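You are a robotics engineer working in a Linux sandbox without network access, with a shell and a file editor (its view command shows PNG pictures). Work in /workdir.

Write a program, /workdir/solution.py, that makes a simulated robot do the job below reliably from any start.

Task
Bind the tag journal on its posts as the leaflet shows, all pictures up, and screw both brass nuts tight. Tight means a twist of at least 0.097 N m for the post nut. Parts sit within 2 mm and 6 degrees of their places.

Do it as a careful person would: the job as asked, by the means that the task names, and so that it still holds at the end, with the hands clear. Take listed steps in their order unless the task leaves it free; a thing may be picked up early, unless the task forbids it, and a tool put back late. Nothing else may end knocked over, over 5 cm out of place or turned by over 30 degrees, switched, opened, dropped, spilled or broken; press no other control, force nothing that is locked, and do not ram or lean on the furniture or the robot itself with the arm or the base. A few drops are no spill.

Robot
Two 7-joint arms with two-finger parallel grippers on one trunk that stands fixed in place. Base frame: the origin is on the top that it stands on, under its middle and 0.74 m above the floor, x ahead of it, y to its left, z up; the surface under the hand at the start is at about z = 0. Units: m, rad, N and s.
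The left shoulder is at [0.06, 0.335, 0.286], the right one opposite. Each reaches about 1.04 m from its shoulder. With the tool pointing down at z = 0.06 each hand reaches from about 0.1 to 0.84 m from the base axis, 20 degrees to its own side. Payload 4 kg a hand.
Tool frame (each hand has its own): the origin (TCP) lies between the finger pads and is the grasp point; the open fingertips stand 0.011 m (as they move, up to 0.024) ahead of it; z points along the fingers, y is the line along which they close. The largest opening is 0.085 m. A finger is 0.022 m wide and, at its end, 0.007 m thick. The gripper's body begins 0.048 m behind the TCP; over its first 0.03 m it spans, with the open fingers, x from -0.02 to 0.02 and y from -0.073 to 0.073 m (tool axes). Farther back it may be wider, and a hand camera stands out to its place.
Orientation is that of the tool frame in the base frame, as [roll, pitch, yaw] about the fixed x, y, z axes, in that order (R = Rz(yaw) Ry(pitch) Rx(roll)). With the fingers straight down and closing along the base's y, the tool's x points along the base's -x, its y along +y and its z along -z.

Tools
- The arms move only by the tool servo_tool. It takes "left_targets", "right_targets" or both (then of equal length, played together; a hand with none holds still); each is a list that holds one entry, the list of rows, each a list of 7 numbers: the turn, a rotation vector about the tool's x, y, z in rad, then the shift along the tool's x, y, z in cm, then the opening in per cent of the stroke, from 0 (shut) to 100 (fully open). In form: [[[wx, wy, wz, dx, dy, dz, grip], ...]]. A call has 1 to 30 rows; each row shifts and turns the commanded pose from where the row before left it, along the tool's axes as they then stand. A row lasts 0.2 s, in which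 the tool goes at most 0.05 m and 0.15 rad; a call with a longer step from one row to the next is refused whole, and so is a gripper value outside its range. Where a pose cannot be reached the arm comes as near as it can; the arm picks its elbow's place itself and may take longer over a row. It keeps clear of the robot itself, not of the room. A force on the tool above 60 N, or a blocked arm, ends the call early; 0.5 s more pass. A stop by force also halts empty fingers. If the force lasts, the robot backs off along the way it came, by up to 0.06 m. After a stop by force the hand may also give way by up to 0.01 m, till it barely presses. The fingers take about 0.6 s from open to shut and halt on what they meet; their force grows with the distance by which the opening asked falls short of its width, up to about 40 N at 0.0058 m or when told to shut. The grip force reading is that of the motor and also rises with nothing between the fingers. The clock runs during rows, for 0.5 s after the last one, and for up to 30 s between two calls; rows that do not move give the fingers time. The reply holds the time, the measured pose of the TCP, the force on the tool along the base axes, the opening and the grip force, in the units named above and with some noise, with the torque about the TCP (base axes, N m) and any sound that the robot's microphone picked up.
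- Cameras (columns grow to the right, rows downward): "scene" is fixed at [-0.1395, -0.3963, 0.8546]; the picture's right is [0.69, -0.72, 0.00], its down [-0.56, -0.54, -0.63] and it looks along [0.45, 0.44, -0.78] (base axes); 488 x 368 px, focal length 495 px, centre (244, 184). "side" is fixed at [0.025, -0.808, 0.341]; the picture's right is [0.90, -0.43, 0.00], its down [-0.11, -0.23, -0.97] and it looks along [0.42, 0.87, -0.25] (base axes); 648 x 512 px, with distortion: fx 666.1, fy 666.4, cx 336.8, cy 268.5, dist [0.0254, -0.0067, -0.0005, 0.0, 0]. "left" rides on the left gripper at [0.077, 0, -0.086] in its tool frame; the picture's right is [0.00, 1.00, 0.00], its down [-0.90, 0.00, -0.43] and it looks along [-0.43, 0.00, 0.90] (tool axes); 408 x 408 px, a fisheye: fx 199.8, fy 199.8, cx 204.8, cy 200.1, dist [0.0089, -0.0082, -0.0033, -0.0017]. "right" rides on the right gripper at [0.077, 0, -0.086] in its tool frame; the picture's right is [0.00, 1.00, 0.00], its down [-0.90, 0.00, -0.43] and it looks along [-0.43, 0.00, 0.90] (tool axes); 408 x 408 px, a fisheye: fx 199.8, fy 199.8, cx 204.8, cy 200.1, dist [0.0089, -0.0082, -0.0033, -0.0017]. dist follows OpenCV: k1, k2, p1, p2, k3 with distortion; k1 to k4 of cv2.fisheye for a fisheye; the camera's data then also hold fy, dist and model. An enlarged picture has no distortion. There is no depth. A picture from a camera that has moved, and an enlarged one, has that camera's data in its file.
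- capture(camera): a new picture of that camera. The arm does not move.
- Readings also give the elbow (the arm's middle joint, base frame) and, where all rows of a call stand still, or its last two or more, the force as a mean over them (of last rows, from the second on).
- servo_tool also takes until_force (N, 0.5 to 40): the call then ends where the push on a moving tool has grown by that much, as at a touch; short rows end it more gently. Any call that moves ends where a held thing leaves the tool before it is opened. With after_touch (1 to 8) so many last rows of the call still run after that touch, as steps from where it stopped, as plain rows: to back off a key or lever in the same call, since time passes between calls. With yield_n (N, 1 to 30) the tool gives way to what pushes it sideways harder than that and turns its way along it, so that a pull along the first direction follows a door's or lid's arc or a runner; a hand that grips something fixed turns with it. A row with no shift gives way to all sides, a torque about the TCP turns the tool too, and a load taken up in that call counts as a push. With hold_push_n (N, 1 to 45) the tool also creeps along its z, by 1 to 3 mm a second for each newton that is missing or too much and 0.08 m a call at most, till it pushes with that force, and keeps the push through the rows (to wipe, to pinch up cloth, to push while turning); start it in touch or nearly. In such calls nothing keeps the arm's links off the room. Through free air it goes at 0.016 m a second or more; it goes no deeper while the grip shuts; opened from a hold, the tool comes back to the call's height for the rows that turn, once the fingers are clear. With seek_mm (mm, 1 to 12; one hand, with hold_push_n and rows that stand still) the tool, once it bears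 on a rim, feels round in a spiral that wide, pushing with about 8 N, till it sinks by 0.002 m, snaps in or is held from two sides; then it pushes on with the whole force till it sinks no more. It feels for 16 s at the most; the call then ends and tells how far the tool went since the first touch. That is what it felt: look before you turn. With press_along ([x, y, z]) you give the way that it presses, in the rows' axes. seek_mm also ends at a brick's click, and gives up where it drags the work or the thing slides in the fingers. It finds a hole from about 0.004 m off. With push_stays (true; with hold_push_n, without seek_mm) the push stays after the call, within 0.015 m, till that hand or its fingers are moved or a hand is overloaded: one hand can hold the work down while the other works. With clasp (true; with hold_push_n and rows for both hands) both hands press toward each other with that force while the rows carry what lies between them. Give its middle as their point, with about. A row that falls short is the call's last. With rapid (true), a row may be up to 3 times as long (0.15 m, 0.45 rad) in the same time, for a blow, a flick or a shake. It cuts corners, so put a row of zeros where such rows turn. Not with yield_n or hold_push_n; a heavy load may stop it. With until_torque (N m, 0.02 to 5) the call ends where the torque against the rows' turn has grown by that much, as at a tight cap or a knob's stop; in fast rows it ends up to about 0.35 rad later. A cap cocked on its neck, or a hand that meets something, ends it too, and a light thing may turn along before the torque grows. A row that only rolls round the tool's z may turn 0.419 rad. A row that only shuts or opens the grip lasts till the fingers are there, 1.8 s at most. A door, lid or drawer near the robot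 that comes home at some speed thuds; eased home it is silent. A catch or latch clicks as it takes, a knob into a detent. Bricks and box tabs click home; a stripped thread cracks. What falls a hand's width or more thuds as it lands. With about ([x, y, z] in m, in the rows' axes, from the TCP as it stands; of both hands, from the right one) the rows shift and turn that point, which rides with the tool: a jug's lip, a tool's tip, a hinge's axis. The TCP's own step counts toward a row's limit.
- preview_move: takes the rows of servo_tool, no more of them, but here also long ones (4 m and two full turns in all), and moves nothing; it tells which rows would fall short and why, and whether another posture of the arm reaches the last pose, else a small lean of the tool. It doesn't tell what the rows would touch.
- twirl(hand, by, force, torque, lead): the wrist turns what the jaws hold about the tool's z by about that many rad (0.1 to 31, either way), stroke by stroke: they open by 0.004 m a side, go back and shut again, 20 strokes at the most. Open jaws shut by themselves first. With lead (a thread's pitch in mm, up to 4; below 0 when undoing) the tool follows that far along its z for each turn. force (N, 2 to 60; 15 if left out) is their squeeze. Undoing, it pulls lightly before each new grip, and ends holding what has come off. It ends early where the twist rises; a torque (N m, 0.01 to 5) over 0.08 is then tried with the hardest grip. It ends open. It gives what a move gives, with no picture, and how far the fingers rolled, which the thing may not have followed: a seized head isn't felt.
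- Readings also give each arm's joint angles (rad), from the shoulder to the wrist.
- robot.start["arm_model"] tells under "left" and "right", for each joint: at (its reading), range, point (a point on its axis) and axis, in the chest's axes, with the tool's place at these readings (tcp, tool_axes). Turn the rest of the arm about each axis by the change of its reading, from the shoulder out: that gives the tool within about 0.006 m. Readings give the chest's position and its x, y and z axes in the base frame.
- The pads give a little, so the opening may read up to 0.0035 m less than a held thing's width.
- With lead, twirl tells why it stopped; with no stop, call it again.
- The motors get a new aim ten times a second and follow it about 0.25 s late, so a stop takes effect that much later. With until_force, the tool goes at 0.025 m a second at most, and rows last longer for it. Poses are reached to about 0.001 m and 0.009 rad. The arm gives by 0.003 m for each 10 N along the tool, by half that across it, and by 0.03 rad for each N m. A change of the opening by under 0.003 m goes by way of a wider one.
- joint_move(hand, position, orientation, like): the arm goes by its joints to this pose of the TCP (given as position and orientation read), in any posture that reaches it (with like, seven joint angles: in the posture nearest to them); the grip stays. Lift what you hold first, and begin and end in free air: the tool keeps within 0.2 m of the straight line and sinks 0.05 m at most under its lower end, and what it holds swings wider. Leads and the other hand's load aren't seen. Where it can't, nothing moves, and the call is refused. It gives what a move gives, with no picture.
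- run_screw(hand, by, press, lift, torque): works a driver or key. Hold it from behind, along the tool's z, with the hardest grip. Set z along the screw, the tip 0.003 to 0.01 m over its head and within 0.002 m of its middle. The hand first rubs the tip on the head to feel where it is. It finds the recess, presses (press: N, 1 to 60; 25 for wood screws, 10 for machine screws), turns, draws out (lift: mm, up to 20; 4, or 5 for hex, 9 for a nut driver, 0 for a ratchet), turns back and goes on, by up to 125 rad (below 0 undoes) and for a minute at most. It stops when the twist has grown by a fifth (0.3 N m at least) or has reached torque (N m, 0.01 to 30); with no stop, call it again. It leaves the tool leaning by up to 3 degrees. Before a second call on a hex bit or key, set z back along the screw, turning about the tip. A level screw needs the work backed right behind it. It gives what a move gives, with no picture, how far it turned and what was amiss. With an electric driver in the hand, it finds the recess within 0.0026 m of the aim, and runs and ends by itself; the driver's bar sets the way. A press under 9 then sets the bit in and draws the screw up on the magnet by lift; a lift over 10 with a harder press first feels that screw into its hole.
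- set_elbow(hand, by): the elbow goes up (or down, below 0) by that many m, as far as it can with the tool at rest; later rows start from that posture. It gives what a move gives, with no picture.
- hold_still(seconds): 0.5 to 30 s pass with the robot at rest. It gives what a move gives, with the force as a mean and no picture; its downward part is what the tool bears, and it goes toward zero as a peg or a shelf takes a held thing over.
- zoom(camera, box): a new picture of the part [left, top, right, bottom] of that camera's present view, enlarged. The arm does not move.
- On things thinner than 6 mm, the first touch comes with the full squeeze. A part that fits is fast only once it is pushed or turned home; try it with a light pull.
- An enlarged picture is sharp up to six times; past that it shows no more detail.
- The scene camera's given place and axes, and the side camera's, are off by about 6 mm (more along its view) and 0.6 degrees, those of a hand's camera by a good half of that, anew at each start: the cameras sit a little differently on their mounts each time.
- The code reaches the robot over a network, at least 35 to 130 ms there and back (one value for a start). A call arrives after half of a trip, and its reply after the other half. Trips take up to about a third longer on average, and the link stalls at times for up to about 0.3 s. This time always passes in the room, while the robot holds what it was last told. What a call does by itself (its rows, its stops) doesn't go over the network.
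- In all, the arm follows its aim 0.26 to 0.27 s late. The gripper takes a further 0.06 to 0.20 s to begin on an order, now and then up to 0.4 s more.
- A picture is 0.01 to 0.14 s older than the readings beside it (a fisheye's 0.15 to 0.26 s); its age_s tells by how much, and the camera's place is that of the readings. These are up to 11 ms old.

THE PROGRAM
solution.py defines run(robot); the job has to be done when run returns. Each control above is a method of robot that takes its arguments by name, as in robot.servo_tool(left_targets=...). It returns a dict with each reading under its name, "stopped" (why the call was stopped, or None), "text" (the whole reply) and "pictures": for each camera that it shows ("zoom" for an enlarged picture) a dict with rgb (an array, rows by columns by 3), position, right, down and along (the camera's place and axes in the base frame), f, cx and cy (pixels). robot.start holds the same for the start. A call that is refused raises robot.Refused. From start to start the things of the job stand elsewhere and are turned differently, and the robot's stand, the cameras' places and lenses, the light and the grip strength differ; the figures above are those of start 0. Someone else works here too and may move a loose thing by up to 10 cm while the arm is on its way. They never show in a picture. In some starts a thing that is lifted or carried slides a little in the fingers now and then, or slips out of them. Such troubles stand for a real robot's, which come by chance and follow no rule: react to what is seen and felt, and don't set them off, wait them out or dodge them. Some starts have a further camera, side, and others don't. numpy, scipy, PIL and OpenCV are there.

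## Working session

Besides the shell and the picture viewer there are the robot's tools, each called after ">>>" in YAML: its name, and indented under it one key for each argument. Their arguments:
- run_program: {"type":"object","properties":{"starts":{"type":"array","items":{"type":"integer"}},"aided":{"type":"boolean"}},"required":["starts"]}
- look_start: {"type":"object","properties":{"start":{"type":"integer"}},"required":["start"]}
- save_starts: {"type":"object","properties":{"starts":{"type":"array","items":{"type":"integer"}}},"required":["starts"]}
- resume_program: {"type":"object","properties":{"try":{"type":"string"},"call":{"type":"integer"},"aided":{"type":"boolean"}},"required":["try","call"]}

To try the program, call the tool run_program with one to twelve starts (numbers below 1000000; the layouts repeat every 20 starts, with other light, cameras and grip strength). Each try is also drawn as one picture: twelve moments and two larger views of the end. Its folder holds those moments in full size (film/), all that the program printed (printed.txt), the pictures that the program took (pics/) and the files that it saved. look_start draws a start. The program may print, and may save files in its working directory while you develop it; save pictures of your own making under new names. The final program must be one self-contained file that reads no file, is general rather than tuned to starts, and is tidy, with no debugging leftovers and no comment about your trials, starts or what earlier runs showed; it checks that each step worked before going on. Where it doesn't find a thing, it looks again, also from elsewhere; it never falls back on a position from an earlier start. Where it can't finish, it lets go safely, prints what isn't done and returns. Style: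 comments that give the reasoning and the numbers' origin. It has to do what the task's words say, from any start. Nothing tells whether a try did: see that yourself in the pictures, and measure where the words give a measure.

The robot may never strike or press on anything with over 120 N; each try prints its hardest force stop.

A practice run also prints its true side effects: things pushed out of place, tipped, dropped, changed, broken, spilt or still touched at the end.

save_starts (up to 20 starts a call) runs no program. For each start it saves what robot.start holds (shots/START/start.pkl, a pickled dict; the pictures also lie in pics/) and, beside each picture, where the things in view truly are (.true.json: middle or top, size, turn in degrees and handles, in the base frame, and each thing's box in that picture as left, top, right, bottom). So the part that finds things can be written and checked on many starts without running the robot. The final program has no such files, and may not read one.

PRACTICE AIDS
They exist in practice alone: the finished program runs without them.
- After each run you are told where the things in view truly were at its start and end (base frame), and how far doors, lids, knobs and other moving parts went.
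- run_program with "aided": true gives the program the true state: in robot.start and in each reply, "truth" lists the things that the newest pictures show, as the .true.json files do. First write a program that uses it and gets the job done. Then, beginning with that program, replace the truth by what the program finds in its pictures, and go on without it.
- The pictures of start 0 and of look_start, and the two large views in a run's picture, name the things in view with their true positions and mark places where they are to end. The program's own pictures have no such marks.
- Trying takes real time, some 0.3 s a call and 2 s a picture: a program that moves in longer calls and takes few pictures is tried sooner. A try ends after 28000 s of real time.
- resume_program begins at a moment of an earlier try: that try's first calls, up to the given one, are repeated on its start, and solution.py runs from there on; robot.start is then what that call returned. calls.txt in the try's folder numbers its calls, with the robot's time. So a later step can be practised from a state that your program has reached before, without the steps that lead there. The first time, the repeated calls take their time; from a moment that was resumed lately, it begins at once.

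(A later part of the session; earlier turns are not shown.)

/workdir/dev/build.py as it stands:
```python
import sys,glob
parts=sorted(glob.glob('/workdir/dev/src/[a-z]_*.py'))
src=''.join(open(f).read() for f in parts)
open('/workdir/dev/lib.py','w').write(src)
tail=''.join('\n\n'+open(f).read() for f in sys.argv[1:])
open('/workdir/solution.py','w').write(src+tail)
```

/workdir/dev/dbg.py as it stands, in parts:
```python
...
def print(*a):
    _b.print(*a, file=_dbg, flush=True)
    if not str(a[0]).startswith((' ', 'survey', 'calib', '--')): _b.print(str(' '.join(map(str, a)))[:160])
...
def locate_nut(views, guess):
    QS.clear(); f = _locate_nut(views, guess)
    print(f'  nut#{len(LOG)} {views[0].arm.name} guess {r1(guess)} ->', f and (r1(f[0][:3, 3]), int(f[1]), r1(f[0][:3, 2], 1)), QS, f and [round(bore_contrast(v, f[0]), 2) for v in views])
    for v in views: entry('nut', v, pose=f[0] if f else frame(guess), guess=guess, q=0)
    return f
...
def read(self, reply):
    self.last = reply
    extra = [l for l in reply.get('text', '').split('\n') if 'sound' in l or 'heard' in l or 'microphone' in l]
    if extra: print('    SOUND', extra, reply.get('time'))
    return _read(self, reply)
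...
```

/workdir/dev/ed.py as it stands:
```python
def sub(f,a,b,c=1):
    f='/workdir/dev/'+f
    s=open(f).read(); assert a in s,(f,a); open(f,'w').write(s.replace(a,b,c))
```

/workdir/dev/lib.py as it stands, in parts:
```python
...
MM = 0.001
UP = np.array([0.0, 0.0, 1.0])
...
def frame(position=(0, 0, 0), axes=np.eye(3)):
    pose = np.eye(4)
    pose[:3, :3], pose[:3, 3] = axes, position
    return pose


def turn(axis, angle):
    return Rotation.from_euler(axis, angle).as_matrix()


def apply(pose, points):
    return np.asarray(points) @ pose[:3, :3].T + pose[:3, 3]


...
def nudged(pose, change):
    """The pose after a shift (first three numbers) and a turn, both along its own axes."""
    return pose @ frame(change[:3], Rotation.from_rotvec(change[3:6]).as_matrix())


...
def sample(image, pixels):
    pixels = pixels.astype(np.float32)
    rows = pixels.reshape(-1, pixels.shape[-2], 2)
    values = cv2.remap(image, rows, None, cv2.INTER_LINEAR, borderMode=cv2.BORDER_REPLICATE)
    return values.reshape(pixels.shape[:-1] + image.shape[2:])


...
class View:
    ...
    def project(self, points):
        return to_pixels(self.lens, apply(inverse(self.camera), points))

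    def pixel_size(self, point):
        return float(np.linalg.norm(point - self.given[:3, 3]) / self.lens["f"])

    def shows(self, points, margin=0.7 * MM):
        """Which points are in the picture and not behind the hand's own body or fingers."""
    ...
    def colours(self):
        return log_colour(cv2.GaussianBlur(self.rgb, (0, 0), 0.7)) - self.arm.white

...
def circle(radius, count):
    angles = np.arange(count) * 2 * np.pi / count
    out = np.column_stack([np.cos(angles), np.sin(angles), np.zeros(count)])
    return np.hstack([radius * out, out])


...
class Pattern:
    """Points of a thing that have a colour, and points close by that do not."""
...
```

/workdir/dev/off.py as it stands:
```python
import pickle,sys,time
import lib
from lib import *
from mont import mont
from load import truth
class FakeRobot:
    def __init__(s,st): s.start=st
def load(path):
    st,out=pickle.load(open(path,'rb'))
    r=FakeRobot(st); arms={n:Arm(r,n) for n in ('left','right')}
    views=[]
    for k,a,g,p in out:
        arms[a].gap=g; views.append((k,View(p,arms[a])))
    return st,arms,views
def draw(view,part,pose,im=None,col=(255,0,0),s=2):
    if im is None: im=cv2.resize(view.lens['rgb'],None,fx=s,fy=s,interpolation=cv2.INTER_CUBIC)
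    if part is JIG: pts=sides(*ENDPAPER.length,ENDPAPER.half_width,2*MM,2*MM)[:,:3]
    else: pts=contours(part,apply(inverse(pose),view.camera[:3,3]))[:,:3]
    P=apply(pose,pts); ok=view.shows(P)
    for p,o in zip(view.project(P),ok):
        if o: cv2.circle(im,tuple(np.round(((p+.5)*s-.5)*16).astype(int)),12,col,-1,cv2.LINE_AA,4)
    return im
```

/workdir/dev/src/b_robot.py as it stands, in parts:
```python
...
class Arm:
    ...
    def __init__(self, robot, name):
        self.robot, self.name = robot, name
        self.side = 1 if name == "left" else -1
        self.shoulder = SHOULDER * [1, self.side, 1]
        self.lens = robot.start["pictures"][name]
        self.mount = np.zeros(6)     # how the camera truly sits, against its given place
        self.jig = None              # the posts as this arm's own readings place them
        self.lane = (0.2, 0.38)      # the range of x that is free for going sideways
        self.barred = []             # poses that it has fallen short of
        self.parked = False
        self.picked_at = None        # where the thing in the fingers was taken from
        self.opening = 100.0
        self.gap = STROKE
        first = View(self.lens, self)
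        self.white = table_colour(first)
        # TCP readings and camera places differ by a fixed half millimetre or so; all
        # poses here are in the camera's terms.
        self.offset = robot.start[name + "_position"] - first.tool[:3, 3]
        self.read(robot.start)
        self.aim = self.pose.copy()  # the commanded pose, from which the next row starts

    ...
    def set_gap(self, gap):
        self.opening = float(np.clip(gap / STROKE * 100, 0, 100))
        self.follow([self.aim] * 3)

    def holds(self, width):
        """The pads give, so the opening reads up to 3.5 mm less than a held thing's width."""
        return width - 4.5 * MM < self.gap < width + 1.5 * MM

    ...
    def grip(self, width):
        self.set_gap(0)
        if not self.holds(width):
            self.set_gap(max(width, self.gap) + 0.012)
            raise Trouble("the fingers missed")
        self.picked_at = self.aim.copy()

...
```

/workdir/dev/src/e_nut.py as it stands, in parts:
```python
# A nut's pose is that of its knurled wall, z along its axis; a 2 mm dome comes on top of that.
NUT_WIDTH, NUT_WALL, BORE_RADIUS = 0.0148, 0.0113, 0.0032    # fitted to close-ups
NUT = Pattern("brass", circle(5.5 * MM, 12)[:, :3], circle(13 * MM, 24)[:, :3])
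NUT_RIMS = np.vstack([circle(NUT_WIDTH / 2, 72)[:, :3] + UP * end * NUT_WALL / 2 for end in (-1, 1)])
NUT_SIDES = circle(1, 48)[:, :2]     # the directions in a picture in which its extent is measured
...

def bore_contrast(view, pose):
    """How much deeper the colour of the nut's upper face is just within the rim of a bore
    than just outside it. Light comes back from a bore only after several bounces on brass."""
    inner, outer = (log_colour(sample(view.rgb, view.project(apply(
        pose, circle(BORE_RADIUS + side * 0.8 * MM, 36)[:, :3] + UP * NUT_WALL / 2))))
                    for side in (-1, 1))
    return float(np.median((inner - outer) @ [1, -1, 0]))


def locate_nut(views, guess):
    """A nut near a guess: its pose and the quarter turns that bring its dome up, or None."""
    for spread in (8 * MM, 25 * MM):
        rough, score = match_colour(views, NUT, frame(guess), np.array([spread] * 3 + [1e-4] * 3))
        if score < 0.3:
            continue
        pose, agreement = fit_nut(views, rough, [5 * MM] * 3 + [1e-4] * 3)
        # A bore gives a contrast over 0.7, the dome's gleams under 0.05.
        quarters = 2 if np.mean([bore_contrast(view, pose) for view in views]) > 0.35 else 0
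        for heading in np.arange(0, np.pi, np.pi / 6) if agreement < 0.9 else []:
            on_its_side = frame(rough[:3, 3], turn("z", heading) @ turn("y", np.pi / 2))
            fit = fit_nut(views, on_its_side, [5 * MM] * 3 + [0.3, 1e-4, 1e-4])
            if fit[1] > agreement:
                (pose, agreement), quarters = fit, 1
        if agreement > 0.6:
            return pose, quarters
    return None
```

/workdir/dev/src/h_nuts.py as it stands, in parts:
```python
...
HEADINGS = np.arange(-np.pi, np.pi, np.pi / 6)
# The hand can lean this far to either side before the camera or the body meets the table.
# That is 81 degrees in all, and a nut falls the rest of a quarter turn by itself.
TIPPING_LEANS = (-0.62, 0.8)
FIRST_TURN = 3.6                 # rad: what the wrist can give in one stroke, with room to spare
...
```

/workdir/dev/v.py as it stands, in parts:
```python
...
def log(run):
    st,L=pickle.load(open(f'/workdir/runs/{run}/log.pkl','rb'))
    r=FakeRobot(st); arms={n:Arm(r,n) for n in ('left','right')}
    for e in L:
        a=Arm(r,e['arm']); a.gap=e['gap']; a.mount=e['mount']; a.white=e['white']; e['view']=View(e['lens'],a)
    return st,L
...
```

```bash
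cd /workdir/dev; python3 - <<'E'
s=open('src/e_nut.py').read()
a=s.index("# A nut's pose"); b=s.index("def bore_contrast")
s=s[:a]+'''# A nut's pose is that of its knurled wall, z along its axis toward the dome.
NUT_WIDTH, NUT_WALL, BORE_RADIUS = 0.0148, 0.0113, 0.0032    # fitted to close-ups
NUT = Pattern("brass", circle(5.5 * MM, 12)[:, :3], circle(13 * MM, 24)[:, :3])
NUT_RINGS = np.vstack([circle(radius, 72)[:, :3] + UP * height for radius, height in (
    (NUT_WIDTH / 2, -NUT_WALL / 2), (NUT_WIDTH / 2, NUT_WALL / 2 - 0.5 * MM), (5 * MM, 6.5 * MM), (2 * MM, 7.2 * MM))])
SIDES = circle(1, 144)[:, :2]    # directions in a picture


def nut_extent(view, pose):
    """How far a nut reaches toward each side; together these limits make up its outline."""
    return (view.project(apply(pose, NUT_RINGS)) @ SIDES.T).max(axis=0)


def seen_outline(view, pose, reach):
    """The pixels where the brass ends, searched this far round the outline of a nut at that
    pose, wherever the fingers leave it in sight."""
    rays, centre, rings = SIDES[::3], view.project(pose[:3, 3]), apply(pose, NUT_RINGS)
    radii = ((nut_extent(view, pose) - SIDES @ centre) / np.maximum(rays @ SIDES.T, 1e-6)).min(axis=1)
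    outline = centre + radii[:, None] * rays
    span = reach / view.pixel_size(pose[:3, 3])
    steps = np.arange(-span - 6, span + 6, 0.25)
    blue = sample(view.colours()[..., 1].astype(np.float32),
                  outline[:, None] + steps[:, None] * rays[:, None])
    rise = gaussian_filter1d(blue, 5, order=1) * (abs(steps) <= span)
    nearest = np.linalg.norm(outline[:, None] - view.project(rings), axis=2).argmin(axis=1)
    return (outline + steps[rise.argmax(axis=1), None] * rays)[view.shows(rings[nearest])]


def fit_nut(views, guess, spread):
    """Refine a nut's pose on its outline; also gives the share of the outline that agrees.
    A seventh unknown takes up the 0.1 mm by which blur makes it look larger or smaller."""
    values, spread = np.zeros(7), np.r_[spread, 0.1 * MM]

    def errors(values, outlines):
        pose = nudged(guess, values)
        gaps = [(outline @ SIDES.T - nut_extent(view, pose)).max(axis=1) * view.pixel_size(pose[:3, 3])
                for view, outline in zip(views, outlines)]
        return np.r_[(np.concatenate(gaps) + values[6]) / (0.15 * MM), values / spread]

    for reach in (3 * MM, 2 * MM, 1.2 * MM, 1.2 * MM):
        outlines = [seen_outline(view, nudged(guess, values), reach) for view in views]
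        values = least_squares(errors, values, args=(outlines,), loss="cauchy", f_scale=reach / MM,
                               bounds=(-2.5 * spread, 2.5 * spread), x_scale=spread, max_nfev=25).x
    gaps = errors(values, outlines)[:-7]
    return nudged(guess, values), (abs(gaps) < 2).sum() / max(len(gaps), 12)


'''+s[b:]
s=s.replace("np.arange(0, np.pi, np.pi / 6) if","np.arange(0, 2 * np.pi, np.pi / 4) if")
open('src/e_nut.py','w').write(s)
E
sed -i 's/NUT_RIMS/NUT_RINGS/g' v.py; python3 build.py dbg.py t_nuts.py
cat > n8.py <<'E'
from v import *
import glob, lib
QS=[]
_f=lib.fit_nut
def f(views,guess,spread):
    p,q=_f(views,guess,spread); QS.append(round(float(q),2)); return p,q
lib.fit_nut=f
_m=lib.match_colour
def m(*a):
    p,s=_m(*a); QS.append(f'c{s:.2f}'); return p,s
lib.match_colour=m
for run in sorted(sum((glob.glob('../runs/'+a) for a in sys.argv[1:]),[])):
    run=run.split('/')[-1]; st,L=log(run); k=0
    while k<len(L):
        e=L[k]
        if e['kind']=='nut':
            pair=k+1<len(L) and L[k+1]['kind']=='nut' and np.allclose(L[k+1]['guess'],e['guess'])
            vs=[x['view'] for x in L[k:k+1+pair]]; QS.clear(); t=time.time()
            if e['q']==0 and e['guess'][2]<.05:
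                r=lib.locate_nut(vs,e['guess']); print(run,k,'loose',r and (np.round(r[0][:3,3]*1e3,1).tolist(),r[1],np.round(r[0][:2,2],1).tolist()),'was',np.round(e['pose'][:3,3]*1e3,1),QS,f'{time.time()-t:.1f}s')
            else:
                p,q=f(vs,frame(e['guess']),[(3 if pair else 1)*MM]*3+[1e-4]*3); print(run,k,'post' if pair else 'held',np.round((p-e['pose'])[:3,3]*1e3,1),QS,round(e['q'],2))
            k+=pair
        k+=1
E
python3 n8.py '029*' '028_start8' '027_start15' 2>&1 | cut -c1-220
```

```text
027_start15 24 loose ([450.6, -40.8, 15.8], 0, [-0.0, -0.0]) was [450.6 -40.9  15.5] ['c0.88', 0.91] 0.3s
027_start15 26 held [-0.2  0.   0.5] [0.96] 1.0
027_start15 27 post [0.  0.  0.4] [0.93] 0
027_start15 49 loose None was [373.7 369.6  16.7] ['c0.42', 0.39, 0.46, 0.3, 0.44, 0.24, 0.41, 0.3, 0.36, 0.27, 'c0.42', 0.31, 0.45, 0.33, 0.42, 0.26, 0.41, 0.29, 0.4, 0.32] 2.6s
028_start8 24 loose ([318.5, -469.6, 9.6], 0, [0.0, 0.0]) was [ 318.5 -469.6    9.4] ['c0.91', 0.91] 0.2s
028_start8 26 held [-0.1  0.1  0.5] [1.0] 1.0
028_start8 27 post [0.  0.  0.3] [0.95] 0
028_start8 29 loose None was [414.9 294.5  29.3] ['c0.40', 0.26, 0.39, 0.43, 0.54, 0.32, 0.48, 0.49, 0.56, 0.52, 'c0.42', 0.3, 0.27, 0.44, 0.52, 0.26, 0.32, 0.34, 0.5, 0.32] 2.8s
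028_start8 41 loose None was [371.5 279.8  19.1] ['c0.43', 0.29, 0.42, 0.3, 0.51, 0.17, 0.43, 0.29, 0.51, 0.25, 'c0.43', 0.26, 0.44, 0.24, 0.49, 0.53, 0.41, 0.29, 0.51, 0.24] 3.0s
028_start8 53 loose ([490.6, -392.7, 7.8], 2, [-0.0, 0.0]) was [ 490.6 -392.7    7.5] ['c0.68', 0.88, 0.32, 0.34, 0.34, 0.32, 0.33, 0.38, 0.27, 0.38] 1.5s
029_start24 24 loose ([379.7, -112.8, 5.6], 2, [-0.0, 0.0]) was [ 379.6 -112.8    5.3] ['c0.96', 0.86, 0.28, 0.28, 0.34, 0.34, 0.35, 0.31, 0.3, 0.33] 1.4s
029_start24 36 loose ([524.7, 419.0, 6.1], 0, [-0.0, -0.0]) was [524.7 419.    5.7] ['c0.85', 0.84, 0.42, 0.26, 0.33, 0.39, 0.28, 0.33, 0.34, 0.36] 1.4s
029_start24 38 held [0.2 0.3 0.8] [0.81] 0.92
029_start24 39 post [ 0.  -0.1  0.5] [0.65] 0.7
029_start24 41 loose ([199.2, -358.0, 14.0], 0, [-0.0, 0.0]) was [ 199.2 -358.1   13.7] ['c0.88', 0.86, 0.44, 0.45, 0.45, 0.39, 0.55, 0.55, 0.4, 0.45] 1.3s
029_start24 43 loose ([439.0, 70.7, 6.6], 0, [-0.0, 0.0]) was [439.   70.8   6.2] ['c0.87', 0.84, 0.31, 0.29, 0.35, 0.28, 0.29, 0.3, 0.29, 0.33] 1.3s
029_start24 45 held [0.1 0.2 0.6] [0.89] 0.88
029_start24 46 post [ 0.  -0.1  0.5] [0.71] 0.82
029_start28 24 loose ([318.5, -468.6, 8.8], 0, [0.0, 0.0]) was [ 318.4 -468.6    8.5] ['c0.92', 0.93] 0.2s
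029_start28 26 held [-0.3  0.1  0.7] [0.9] 1.0
029_start28 27 post [0.  0.  0.4] [0.9] 0.93
029_start28 29 loose ([490.6, -392.0, 6.8], 2, [0.0, 0.0]) was [ 490.6 -392.     6.5] ['c0.67', 0.89, 0.29, 0.36, 0.36, 0.28, 0.33, 0.31, 0.3, 0.36] 1.3s
029_start28 31 loose ([502.5, -496.1, 6.9], 1, [0.5, -0.9]) was [ 502.4 -495.9    6.8] ['c0.95', 0.49, 0.4, 0.45, 0.76, 0.79, 0.39, 0.52, 0.82, 0.82] 1.2s
029_start28 33 loose ([501.5, -502.9, 6.1], 0, [-0.0, 0.0]) was [ 501.5 -502.9    5.8] ['c0.90', 0.92] 0.2s
029_start28 35 held [-0.4  0.2  1. ] [0.79] 0.85
029_start28 36 post [0.  0.  0.4] [0.86] 0.92
029_start34 21 loose ([214.4, -130.4, 14.2], 0, [0.0, 0.0]) was [ 214.4 -130.3   13.8] ['c0.96', 0.91] 0.2s
029_start34 23 held [0.1 0.3 0.7] [0.88] 0.91
029_start34 24 post [0.  0.  0.3] [0.69] 0.73
029_start34 26 loose ([169.4, -184.0, 8.8], 2, [0.0, 0.0]) was [ 169.3 -184.     8.4] ['c0.95', 0.86, 0.28, 0.34, 0.31, 0.34, 0.31, 0.36, 0.32, 0.41] 1.3s
029_start34 38 loose ([165.6, -151.9, 5.2], 1, [-0.2, 1.0]) was [ 165.6 -152.3    6.1] ['c0.96', 0.4, 0.34, 0.5, 0.77, 0.69, 0.49, 0.57, 0.75, 0.73] 1.4s
029_start34 40 loose ([350.4, -113.3, 14.4], 0, [0.0, -0.0]) was [ 350.3 -113.3   14. ] ['c0.95', 0.99] 0.2s
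029_start34 52 loose ([360.3, -108.4, 15.0], 0, [0.0, 0.0]) was [ 360.2 -108.4   14.6] ['c0.96', 0.98] 0.2s
029_start34 54 held [0.1 0.2 0.6] [0.74] 0.91
029_start34 55 post [ 0.1 -0.   0.5] [0.73] 0.82
029_start44 24 loose ([381.7, -114.9, 9.5], 2, [0.0, 0.0]) was [ 381.7 -114.9    9.1] ['c0.96', 0.88, 0.26, 0.38, 0.35, 0.35, 0.3, 0.32, 0.31, 0.39] 1.3s
029_start44 26 loose ([531.4, 432.8, 6.0], 1, [0.5, 0.9]) was [532.  433.1   6.9] ['c0.95', 0.33, 0.48, 0.78, 0.78, 0.53, 0.51, 0.66, 0.62, 0.48] 1.3s
029_start44 38 loose ([531.4, 432.9, 5.9], 1, [0.5, 0.8]) was [532.2 433.1   7.5] ['c0.94', 0.33, 0.53, 0.83, 0.83, 0.51, 0.54, 0.64, 0.76, 0.53] 1.3s
029_start44 50 loose ([532.1, 432.9, 6.8], 1, [0.5, 0.9]) was [532.8 433.2   8.2] ['c0.94', 0.32, 0.57, 0.76, 0.82, 0.56, 0.51, 0.75, 0.72, 0.55] 1.3s
029_start54 23 loose ([215.0, -130.9, 13.0], 0, [0.0, 0.0]) was [ 214.9 -130.8   12.6] ['c0.98', 0.92] 0.2s
029_start54 25 held [-0.   0.3  0.7] [0.89] 0.94
029_start54 26 post [ 0.1 -0.1  0.7] [0.72] 0.69
029_start54 28 loose ([169.8, -183.9, 6.9], 2, [0.0, 0.0]) was [ 169.8 -183.9    6.5] ['c0.96', 0.88, 0.28, 0.28, 0.33, 0.34, 0.29, 0.34, 0.33, 0.33] 1.3s
029_start54 30 loose ([350.3, -114.5, 13.0], 0, [0.0, 0.0]) was [ 350.2 -114.4   12.6] ['c0.98', 0.94] 0.2s
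029_start54 32 held [-0.1  0.4  0.8] [0.87] 1.0
029_start54 33 post [ 0.1 -0.1  0.7] [0.71] 0.8
029_start8 24 loose ([318.6, -469.7, 9.6], 0, [0.0, 0.0]) was [ 318.6 -469.7    9.2] ['c0.91', 0.91] 0.2s
029_start8 26 held [-0.1  0.1  0.5] [0.96] 1.0
029_start8 27 post [0.1 0.  0.4] [0.95] 0.95
029_start8 29 loose None was [ 251.4 -355.6   19. ] ['c0.27', 'c0.27'] 0.2s
029_start8 31 loose ([289.4, -352.1, 17.2], 1, [1.0, 0.0]) was [ 289.8 -352.1   17.4] ['c0.33', 0.49, 0.65, 0.25, 0.52, 0.28, 0.65, 0.32, 0.56, 0.27] 1.4s
029_start8 43 loose None was [394.  273.5  18.4] ['c0.27', 'c0.64', 0.32, 0.52, 0.47, 0.39, 0.27, 0.48, 0.26, 0.45, 0.25] 1.4s
029_start8 55 loose ([490.1, -392.7, 6.7], 2, [-0.0, 0.0]) was [ 490.1 -392.7    6.4] ['c0.68', 0.86, 0.33, 0.36, 0.35, 0.4, 0.33, 0.32, 0.31, 0.34] 1.4s
029_start8 57 loose ([532.6, -435.5, 9.2], 1, [-0.5, 0.9]) was [ 532.4 -435.5    8.5] ['c0.91', 0.3, 0.56, 0.57, 0.72, 0.76, 0.54, 0.55, 0.75, 0.76] 1.4s
029_start8 59 loose ([534.1, -444.3, 7.3], 0, [-0.0, 0.0]) was [ 534.2 -444.3    7.1] ['c0.86', 0.9, 0.27, 0.34, 0.35, 0.32, 0.27, 0.28, 0.31, 0.27] 1.3s
029_start8 61 held [-0.2  0.1  0.6] [0.96] 1.0
029_start8 62 post [0.2 0.2 0.7] [0.75] 0.83
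```

```bash
cd /workdir/dev; cat > n9.py <<'E'
from v import *
import lib
sets=[]
for run,k,d in (('029_start28',31,(0.5,-.87)),('029_start8',57,(.5,-.87)),('029_start44',26,(.5,.87)),('029_start44',38,(.5,.87)),('029_start44',50,(.5,.87)),('029_start34',38,(-.2,1)),
   ('029_start28',24,0),('029_start28',29,2),('029_start34',26,2),('029_start34',40,0),('029_start24',36,0),('029_start8',59,0),('029_start44',24,2),('029_start54',23,0)):
    st,L=log(run); vs=[L[k]['view'],L[k+1]['view']]; c=L[k]['pose'][:3,3]
    g=frame(c) if d==0 else frame(c,turn('x',np.pi)) if d==2 else frame(c,turn('z',np.arctan2(d[1],d[0]))@turn('y',np.pi/2))
    sp=[5*MM]*3+([1e-4]*3 if d in (0,2) else [.3,1e-4,1e-4])
    p,q=lib.fit_nut(vs,g,sp); sets.append([vs,p,np.array(sp),[lib.seen_outline(v,p,MM) for v in vs],d])
def rings(x): return np.vstack([circle(r*MM,72)[:,:3]+UP*h*MM for r,h in ((x[0],-5.65),(x[0],x[1]),(5.5,x[2]),(2.5,x[3]))])
def err(x):
    lib.NUT_RINGS=rings(x); out=[]
    for i,(vs,p,sp,os_,d) in enumerate(sets):
        y=x[4+5*i:9+5*i]; pose=nudged(p,np.r_[y[:3]*MM,y[3]*.1*(d not in(0,2)),0,0])
        out+=[((o@SIDES.T-lib.nut_extent(v,pose)).max(1)*v.pixel_size(pose[:3,3])/MM+y[4])/.15 for v,o in zip(vs,os_)]+[[y[4]/.05,y[3]*.01]]
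    return np.concatenate(out)
x=np.r_[7.4,5.15,6.3,7.1,np.zeros(5*len(sets))]
r=least_squares(err,x,loss='cauchy',max_nfev=20); print(r.x[:4].round(2),(abs(r.fun)<2).mean(), r.x[8::5].round(2))
lib.NUT_RINGS=rings(r.x)
for vs,p,sp,os_,d in sets:
    a=lib.fit_nut(vs,p,sp); b=lib.fit_nut(vs,p@frame(axes=turn('x',np.pi)),sp); print(d,round(a[1],2),round(b[1],2),(a[0][:3,3]*1e3).round(1))
E
python3 n9.py
```

```text
[7.37 5.79 6.94 7.44] 0.9037900874635568 [ 0.    0.05 -0.06 -0.06 -0.03 -0.07 -0.03 -0.03  0.1   0.   -0.02  0.08
  0.1  -0.02]
(0.5, -0.87) 0.94 0.88 [ 502.2 -495.8    6.6]
(0.5, -0.87) 0.85 0.88 [ 531.9 -435.2    7.7]
(0.5, 0.87) 0.91 0.83 [531.4 432.6   6.2]
(0.5, 0.87) 0.9 0.81 [531.2 432.7   5.8]
(0.5, 0.87) 0.9 0.84 [532.  432.7   6.9]
(-0.2, 1) 0.78 0.79 [ 165.8 -152.4    5.3]
0 0.93 0.93 [ 318.5 -468.6    8.4]
2 0.89 0.89 [ 490.6 -392.     6.6]
2 0.88 0.88 [ 169.4 -184.     8.5]
0 0.97 0.98 [ 350.4 -113.3   13.9]
0 0.88 0.88 [524.7 419.    5.7]
0 0.9 0.9 [ 534.2 -444.3    7. ]
2 0.88 0.88 [ 381.7 -114.9    9.2]
0 0.91 0.91 [ 215.  -130.9   12.7]
```

```bash
cd /workdir/dev; grep -v '^calib' ../runs/029_start24/debug.txt | cut -c1-190 | sed -n 3,24p; grep -v '^calib' ../runs/029_start54/debug.txt | cut -c1-190 | sed -n 14,34p
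```

```text
  nut#24 left guess [383.3, -115.1, 19.0] -> ([379.6, -112.8, 5.3], 2, [0.0, -0.0, 1.0]) [0.98] [1.14, 0.85]
  work place left (0, np.float64(0.0), -0.62, 0.8) (array([0.53  , 0.43  , 0.0074]), np.float64(1.0471975511965965)) 1.5
    left [('until_force', 3)] stop=None at [379.1, -113.0, 27.8] aim-err [-0.6, -0.2, 0.4] goal [379.6, -112.8, 27.3] F [0.2 0.3 0.6] gap 0.0267
    gap asked 0.0000 got 0.0145 F [ 0.01  0.01 -0.07] at [379.2, -113.2, 28.2] aim-err [-0.5, -0.4, 0.3]
    picked t=168.5 grip force 34.0
    left [('until_force', 3)] stop=15 (left hand): TOUCH at [529.8, 428.8, 28.3] aim-err [-0.2, -1.2, -0.0] goal [530.0, 430.0, 18.0] F [ 0.2 -0.9  0. ] gap 0.0145
    gap asked 0.0198 got 0.0193 F [-0.3   0.08  0.  ] at [530.7, 429.5, 28.1] aim-err [0.7, -0.5, -0.2]
    gap asked 0.0000 got 0.014 F [-0.05  0.08 -0.01] at [536.4, 438.3, 26.8] aim-err [0.5, -0.5, 0.3]
    left [('until_force', 2)] stop=12 (left hand): TOUCH at [523.0, 415.1, 24.2] aim-err [0.7, -0.6, -0.0] goal [522.3, 415.8, 17.5] F [ 0.3 -0.8  0.5] gap 0.014
    gap asked 0.0198 got 0.0201 F [ 0.22 -0.14  0.18] at [523.0, 415.0, 24.2] aim-err [0.7, -0.7, -0.0]
    gap asked 0.0000 got 0.0 F [ 0.11 -0.04  0.14] at [538.9, 442.3, 27.1] aim-err [0.2, 0.1, 0.5]
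    gap asked 0.0268 got 0.027 F [-0.08  0.06 -0.25] at [538.9, 442.3, 27.0] aim-err [0.2, 0.1, 0.4]
Trouble (n1): the fingers missed
    left [('until_force', 3)] stop=11 (left hand): TOUCH at [536.0, 439.2, 25.3] aim-err [-0.0, 0.4, 0.0] goal [535.9, 438.8, 6.5] F [-0.7  1.1  0.6] gap 0.027
    gap asked 0.0370 got 0.0368 F [-0.03  0.16  0.1 ] at [536.1, 439.1, 25.3] aim-err [0.1, 0.3, 0.0]
survey (1,) leaflet [502.6, 73.3, -0.0] rpy [0.0, 0.0, 2.8]
  nut#36 left guess [521.9, 424.0, 19.0] -> ([524.7, 419.0, 5.7], 0, [0.0, -0.0, 1.0]) [0.92] [0.0, 0.01]
    left [('until_force', 3)] stop=None at [525.2, 418.7, 28.2] aim-err [0.5, -0.3, 0.4] goal [524.7, 419.0, 27.8] F [0.3 0.2 0.9] gap 0.0264
    gap asked 0.0000 got 0.015 F [-0.16  0.11  0.27] at [525.3, 418.6, 28.3] aim-err [0.6, -0.4, -0.0]
    picked t=288.6 grip force 33.8
    left [] stop=None at [315.4, 41.4, 109.7] aim-err [1.6, -1.0, -1.2] goal [313.8, 42.4, 110.8] F [ 0.21 -0.01 -0.45] gap 0.015
  jig#38 score 0.90 d [-2.0, 2.5, 0.0] rpy [-0.0, -0.0, 0.7]
  nut#28 left guess [183.0, -181.8, 19.0] -> ([169.8, -183.9, 6.5], 2, [0.0, 0.0, 1.0]) [0.98] [0.97, 0.87]
  work place left (0, np.float64(0.0), -0.62, 0.8) (array([ 0.35  , -0.11  ,  0.0074]), np.float64(-1.570796326794897)) 1.2
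    left [('until_force', 3)] stop=None at [169.8, -184.0, 28.9] aim-err [0.0, -0.1, 0.3] goal [169.8, -183.9, 28.6] F [-0.4 -0.7  0.5] gap 0.0261
    gap asked 0.0000 got 0.014 F [ 0.21  0.13 -0.01] at [170.0, -184.1, 30.1] aim-err [0.2, -0.2, 1.0]
    picked t=230.8 grip force 38.6
    left [('until_force', 3)] stop=10 (left hand): TOUCH at [350.1, -109.3, 38.2] aim-err [0.2, 0.8, 0.0] goal [350.0, -110.0, 18.0] F [-0.8  0.3  2.1] gap 0.014
    gap asked 0.0198 got 0.0199 F [-0.2  -0.01  0.3 ] at [350.1, -109.3, 38.2] aim-err [0.2, 0.8, 0.0]
    gap asked 0.0000 got 0.0138 F [-0.04  0.18  0.05] at [350.4, -119.9, 35.7] aim-err [0.3, 0.8, 0.0]
    left [('until_force', 2)] stop=12 (left hand): TOUCH at [350.5, -93.6, 32.4] aim-err [0.5, 0.6, 0.0] goal [350.0, -94.2, 26.8] F [-0.5 -0.2  0.3] gap 0.0138
    gap asked 0.0198 got 0.0198 F [-0.09  0.36  0.2 ] at [350.5, -93.6, 32.4] aim-err [0.5, 0.6, 0.0]
    gap asked 0.0000 got 0.0151 F [0.12 0.04 0.03] at [350.4, -124.0, 35.0] aim-err [-0.0, 0.6, -0.5]
    left [('until_force', 2)] stop=12 (left hand): TOUCH at [350.5, -97.4, 32.5] aim-err [-0.0, 0.6, -0.0] goal [350.5, -98.0, 26.8] F [0.6 0.3 1.2] gap 0.0151
    gap asked 0.0251 got 0.0259 F [-0.02  0.21  0.05] at [350.4, -97.4, 32.4] aim-err [-0.1, 0.6, -0.1]
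  nut#30 left guess [350.6, -115.8, 14.6] -> ([350.2, -114.4, 12.6], 0, [0.0, -0.0, 1.0]) [0.99] [-0.03, -0.03]
    left [('until_force', 3)] stop=None at [349.4, -114.8, 34.9] aim-err [-0.8, -0.4, 0.3] goal [350.2, -114.4, 34.6] F [-0.3 -0.1  0. ] gap 0.0269
    gap asked 0.0000 got 0.0147 F [ 0.07  0.12 -0.07] at [349.7, -114.8, 35.7] aim-err [-0.5, -0.4, 0.5]
    picked t=307.6 grip force 38.9
  jig#32 score 0.92 d [-2.7, -2.0, 0.1] rpy [0.0, -0.0, -0.4]
  heldnut#32 q=1.00 [275.5, 239.7, 88.7] d [-1.2, -0.2, 0.1]
    left [('until_force', 2)] stop=9 (left hand): TOUCH at [276.2, 240.4, 95.2] aim-err [-0.1, -0.4, 0.0] goal [276.3, 240.8, 93.6] F [ 0.8 -0.2  0.8] gap 0.0145
    left [('hold_push_n', 3)] stop=None at [275.9, 240.0, 94.5] aim-err [0.1, 0.5, -0.7] goal [275.8, 239.5, 95.2] F [0.5 3.4 3.7] gap 0.0145
```

```bash
cd /workdir/dev; python3 - <<'E'
from ed import *
sub('src/e_nut.py',"""    (NUT_WIDTH / 2, -NUT_WALL / 2), (NUT_WIDTH / 2, NUT_WALL / 2 - 0.5 * MM), (5 * MM, 6.5 * MM), (2 * MM, 7.2 * MM))])""","""    (NUT_WIDTH / 2, -NUT_WALL / 2), (NUT_WIDTH / 2, NUT_WALL / 2), (0.0055, 0.0069), (0.0025, 0.0074))])""")
sub('src/e_nut.py',"if score < 0.3:","if score < 0.5:")
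sub('src/e_nut.py',"if agreement < 0.9 else []","if agreement < 0.8 else []")
sub('src/h_nuts.py',"""# The hand can lean this far to either side before the camera or the body meets the table.
# That is 81 degrees in all, and a nut falls the rest of a quarter turn by itself.
TIPPING_LEANS = (-0.62, 0.8)""","""# The fingers can lean this far to either side before their corners meet the table. That is
# 71 degrees in all, and a nut falls the rest of a quarter turn by itself.
TIPPING_LEANS = (-0.62, 0.62)""")
sub('src/b_robot.py',"""        self.set_gap(0)
        if not self.holds(width):""","""        self.picked_at = None
        self.set_gap(0)
        if not self.holds(width):""")
E
python3 build.py dbg.py; python3 n8.py '029*' | grep -v held | cut -c1-200 | awk '{print}' | grep -v ', 0, \[' 
```

```text
029_start24 24 loose ([379.7, -112.8, 5.4], 2, [0.0, 0.0]) was [ 379.6 -112.8    5.3] ['c0.96', 0.86] 0.2s
029_start24 39 post [ 0.   0.1 -0.2] [0.71] 0.7
029_start24 46 post [ 0.  -0.   0.1] [0.76] 0.82
029_start28 27 post [0.  0.1 0.1] [0.91] 0.93
029_start28 29 loose ([490.5, -392.0, 6.5], 2, [0.0, 0.0]) was [ 490.6 -392.     6.5] ['c0.67', 0.89] 0.2s
029_start28 31 loose ([502.3, -495.8, 6.7], 1, [0.5, -0.9]) was [ 502.4 -495.9    6.8] ['c0.95', 0.48, 0.44, 0.38, 0.88, 0.88, 0.44, 0.49, 0.93, 0.93] 1.2s
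029_start28 36 post [-0.  -0.  -0.1] [0.84] 0.92
029_start34 24 post [-0.1  0.1 -0.1] [0.73] 0.73
029_start34 26 loose ([169.4, -184.0, 8.4], 2, [0.0, 0.0]) was [ 169.3 -184.     8.4] ['c0.95', 0.88] 0.2s
029_start34 38 loose ([165.7, -152.0, 5.3], 1, [0.2, -1.0]) was [ 165.6 -152.3    6.1] ['c0.96', 0.4, 0.35, 0.51, 0.77, 0.78, 0.51, 0.53, 0.79, 0.8] 1.3s
029_start34 55 post [ 0.1 -0.   0.2] [0.74] 0.82
029_start44 24 loose ([381.7, -114.9, 9.1], 2, [0.0, 0.0]) was [ 381.7 -114.9    9.1] ['c0.96', 0.88] 0.2s
029_start44 26 loose ([531.4, 432.7, 6.2], 1, [0.5, 0.9]) was [532.  433.1   6.9] ['c0.95', 0.32, 0.5, 0.91, 0.91, 0.48, 0.47, 0.75, 0.76, 0.5] 1.3s
029_start44 38 loose ([531.3, 432.7, 5.8], 1, [0.5, 0.9]) was [532.2 433.1   7.5] ['c0.94', 0.31, 0.52, 0.91, 0.92, 0.51, 0.51, 0.79, 0.8, 0.5] 1.3s
029_start44 50 loose ([532.0, 432.8, 6.9], 1, [0.5, 0.9]) was [532.8 433.2   8.2] ['c0.94', 0.34, 0.52, 0.91, 0.91, 0.5, 0.49, 0.78, 0.81, 0.51] 1.3s
029_start54 26 post [-0.  -0.   0.1] [0.72] 0.69
029_start54 28 loose ([169.8, -183.9, 6.6], 2, [0.0, 0.0]) was [ 169.8 -183.9    6.5] ['c0.96', 0.88] 0.2s
029_start54 33 post [ 0.2 -0.1  0.5] [0.77] 0.8
029_start8 27 post [0.1 0.1 0.1] [0.94] 0.95
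029_start8 29 loose None was [ 251.4 -355.6   19. ] ['c0.27', 'c0.27'] 0.2s
029_start8 31 loose None was [ 289.8 -352.1   17.4] ['c0.33', 'c0.33'] 0.2s
029_start8 43 loose None was [394.  273.5  18.4] ['c0.27', 'c0.64', 0.36, 0.52, 0.33, 0.42, 0.44, 0.47, 0.48, 0.41, 0.42] 1.4s
029_start8 55 loose ([490.2, -392.7, 6.4], 2, [-0.0, 0.0]) was [ 490.1 -392.7    6.4] ['c0.68', 0.88] 0.2s
029_start8 57 loose ([532.7, -435.8, 9.1], 1, [-0.5, 0.9]) was [ 532.4 -435.5    8.5] ['c0.91', 0.29, 0.57, 0.55, 0.9, 0.85, 0.56, 0.56, 0.88, 0.86] 1.2s
029_start8 62 post [0.2 0.2 0.4] [0.77] 0.83
```

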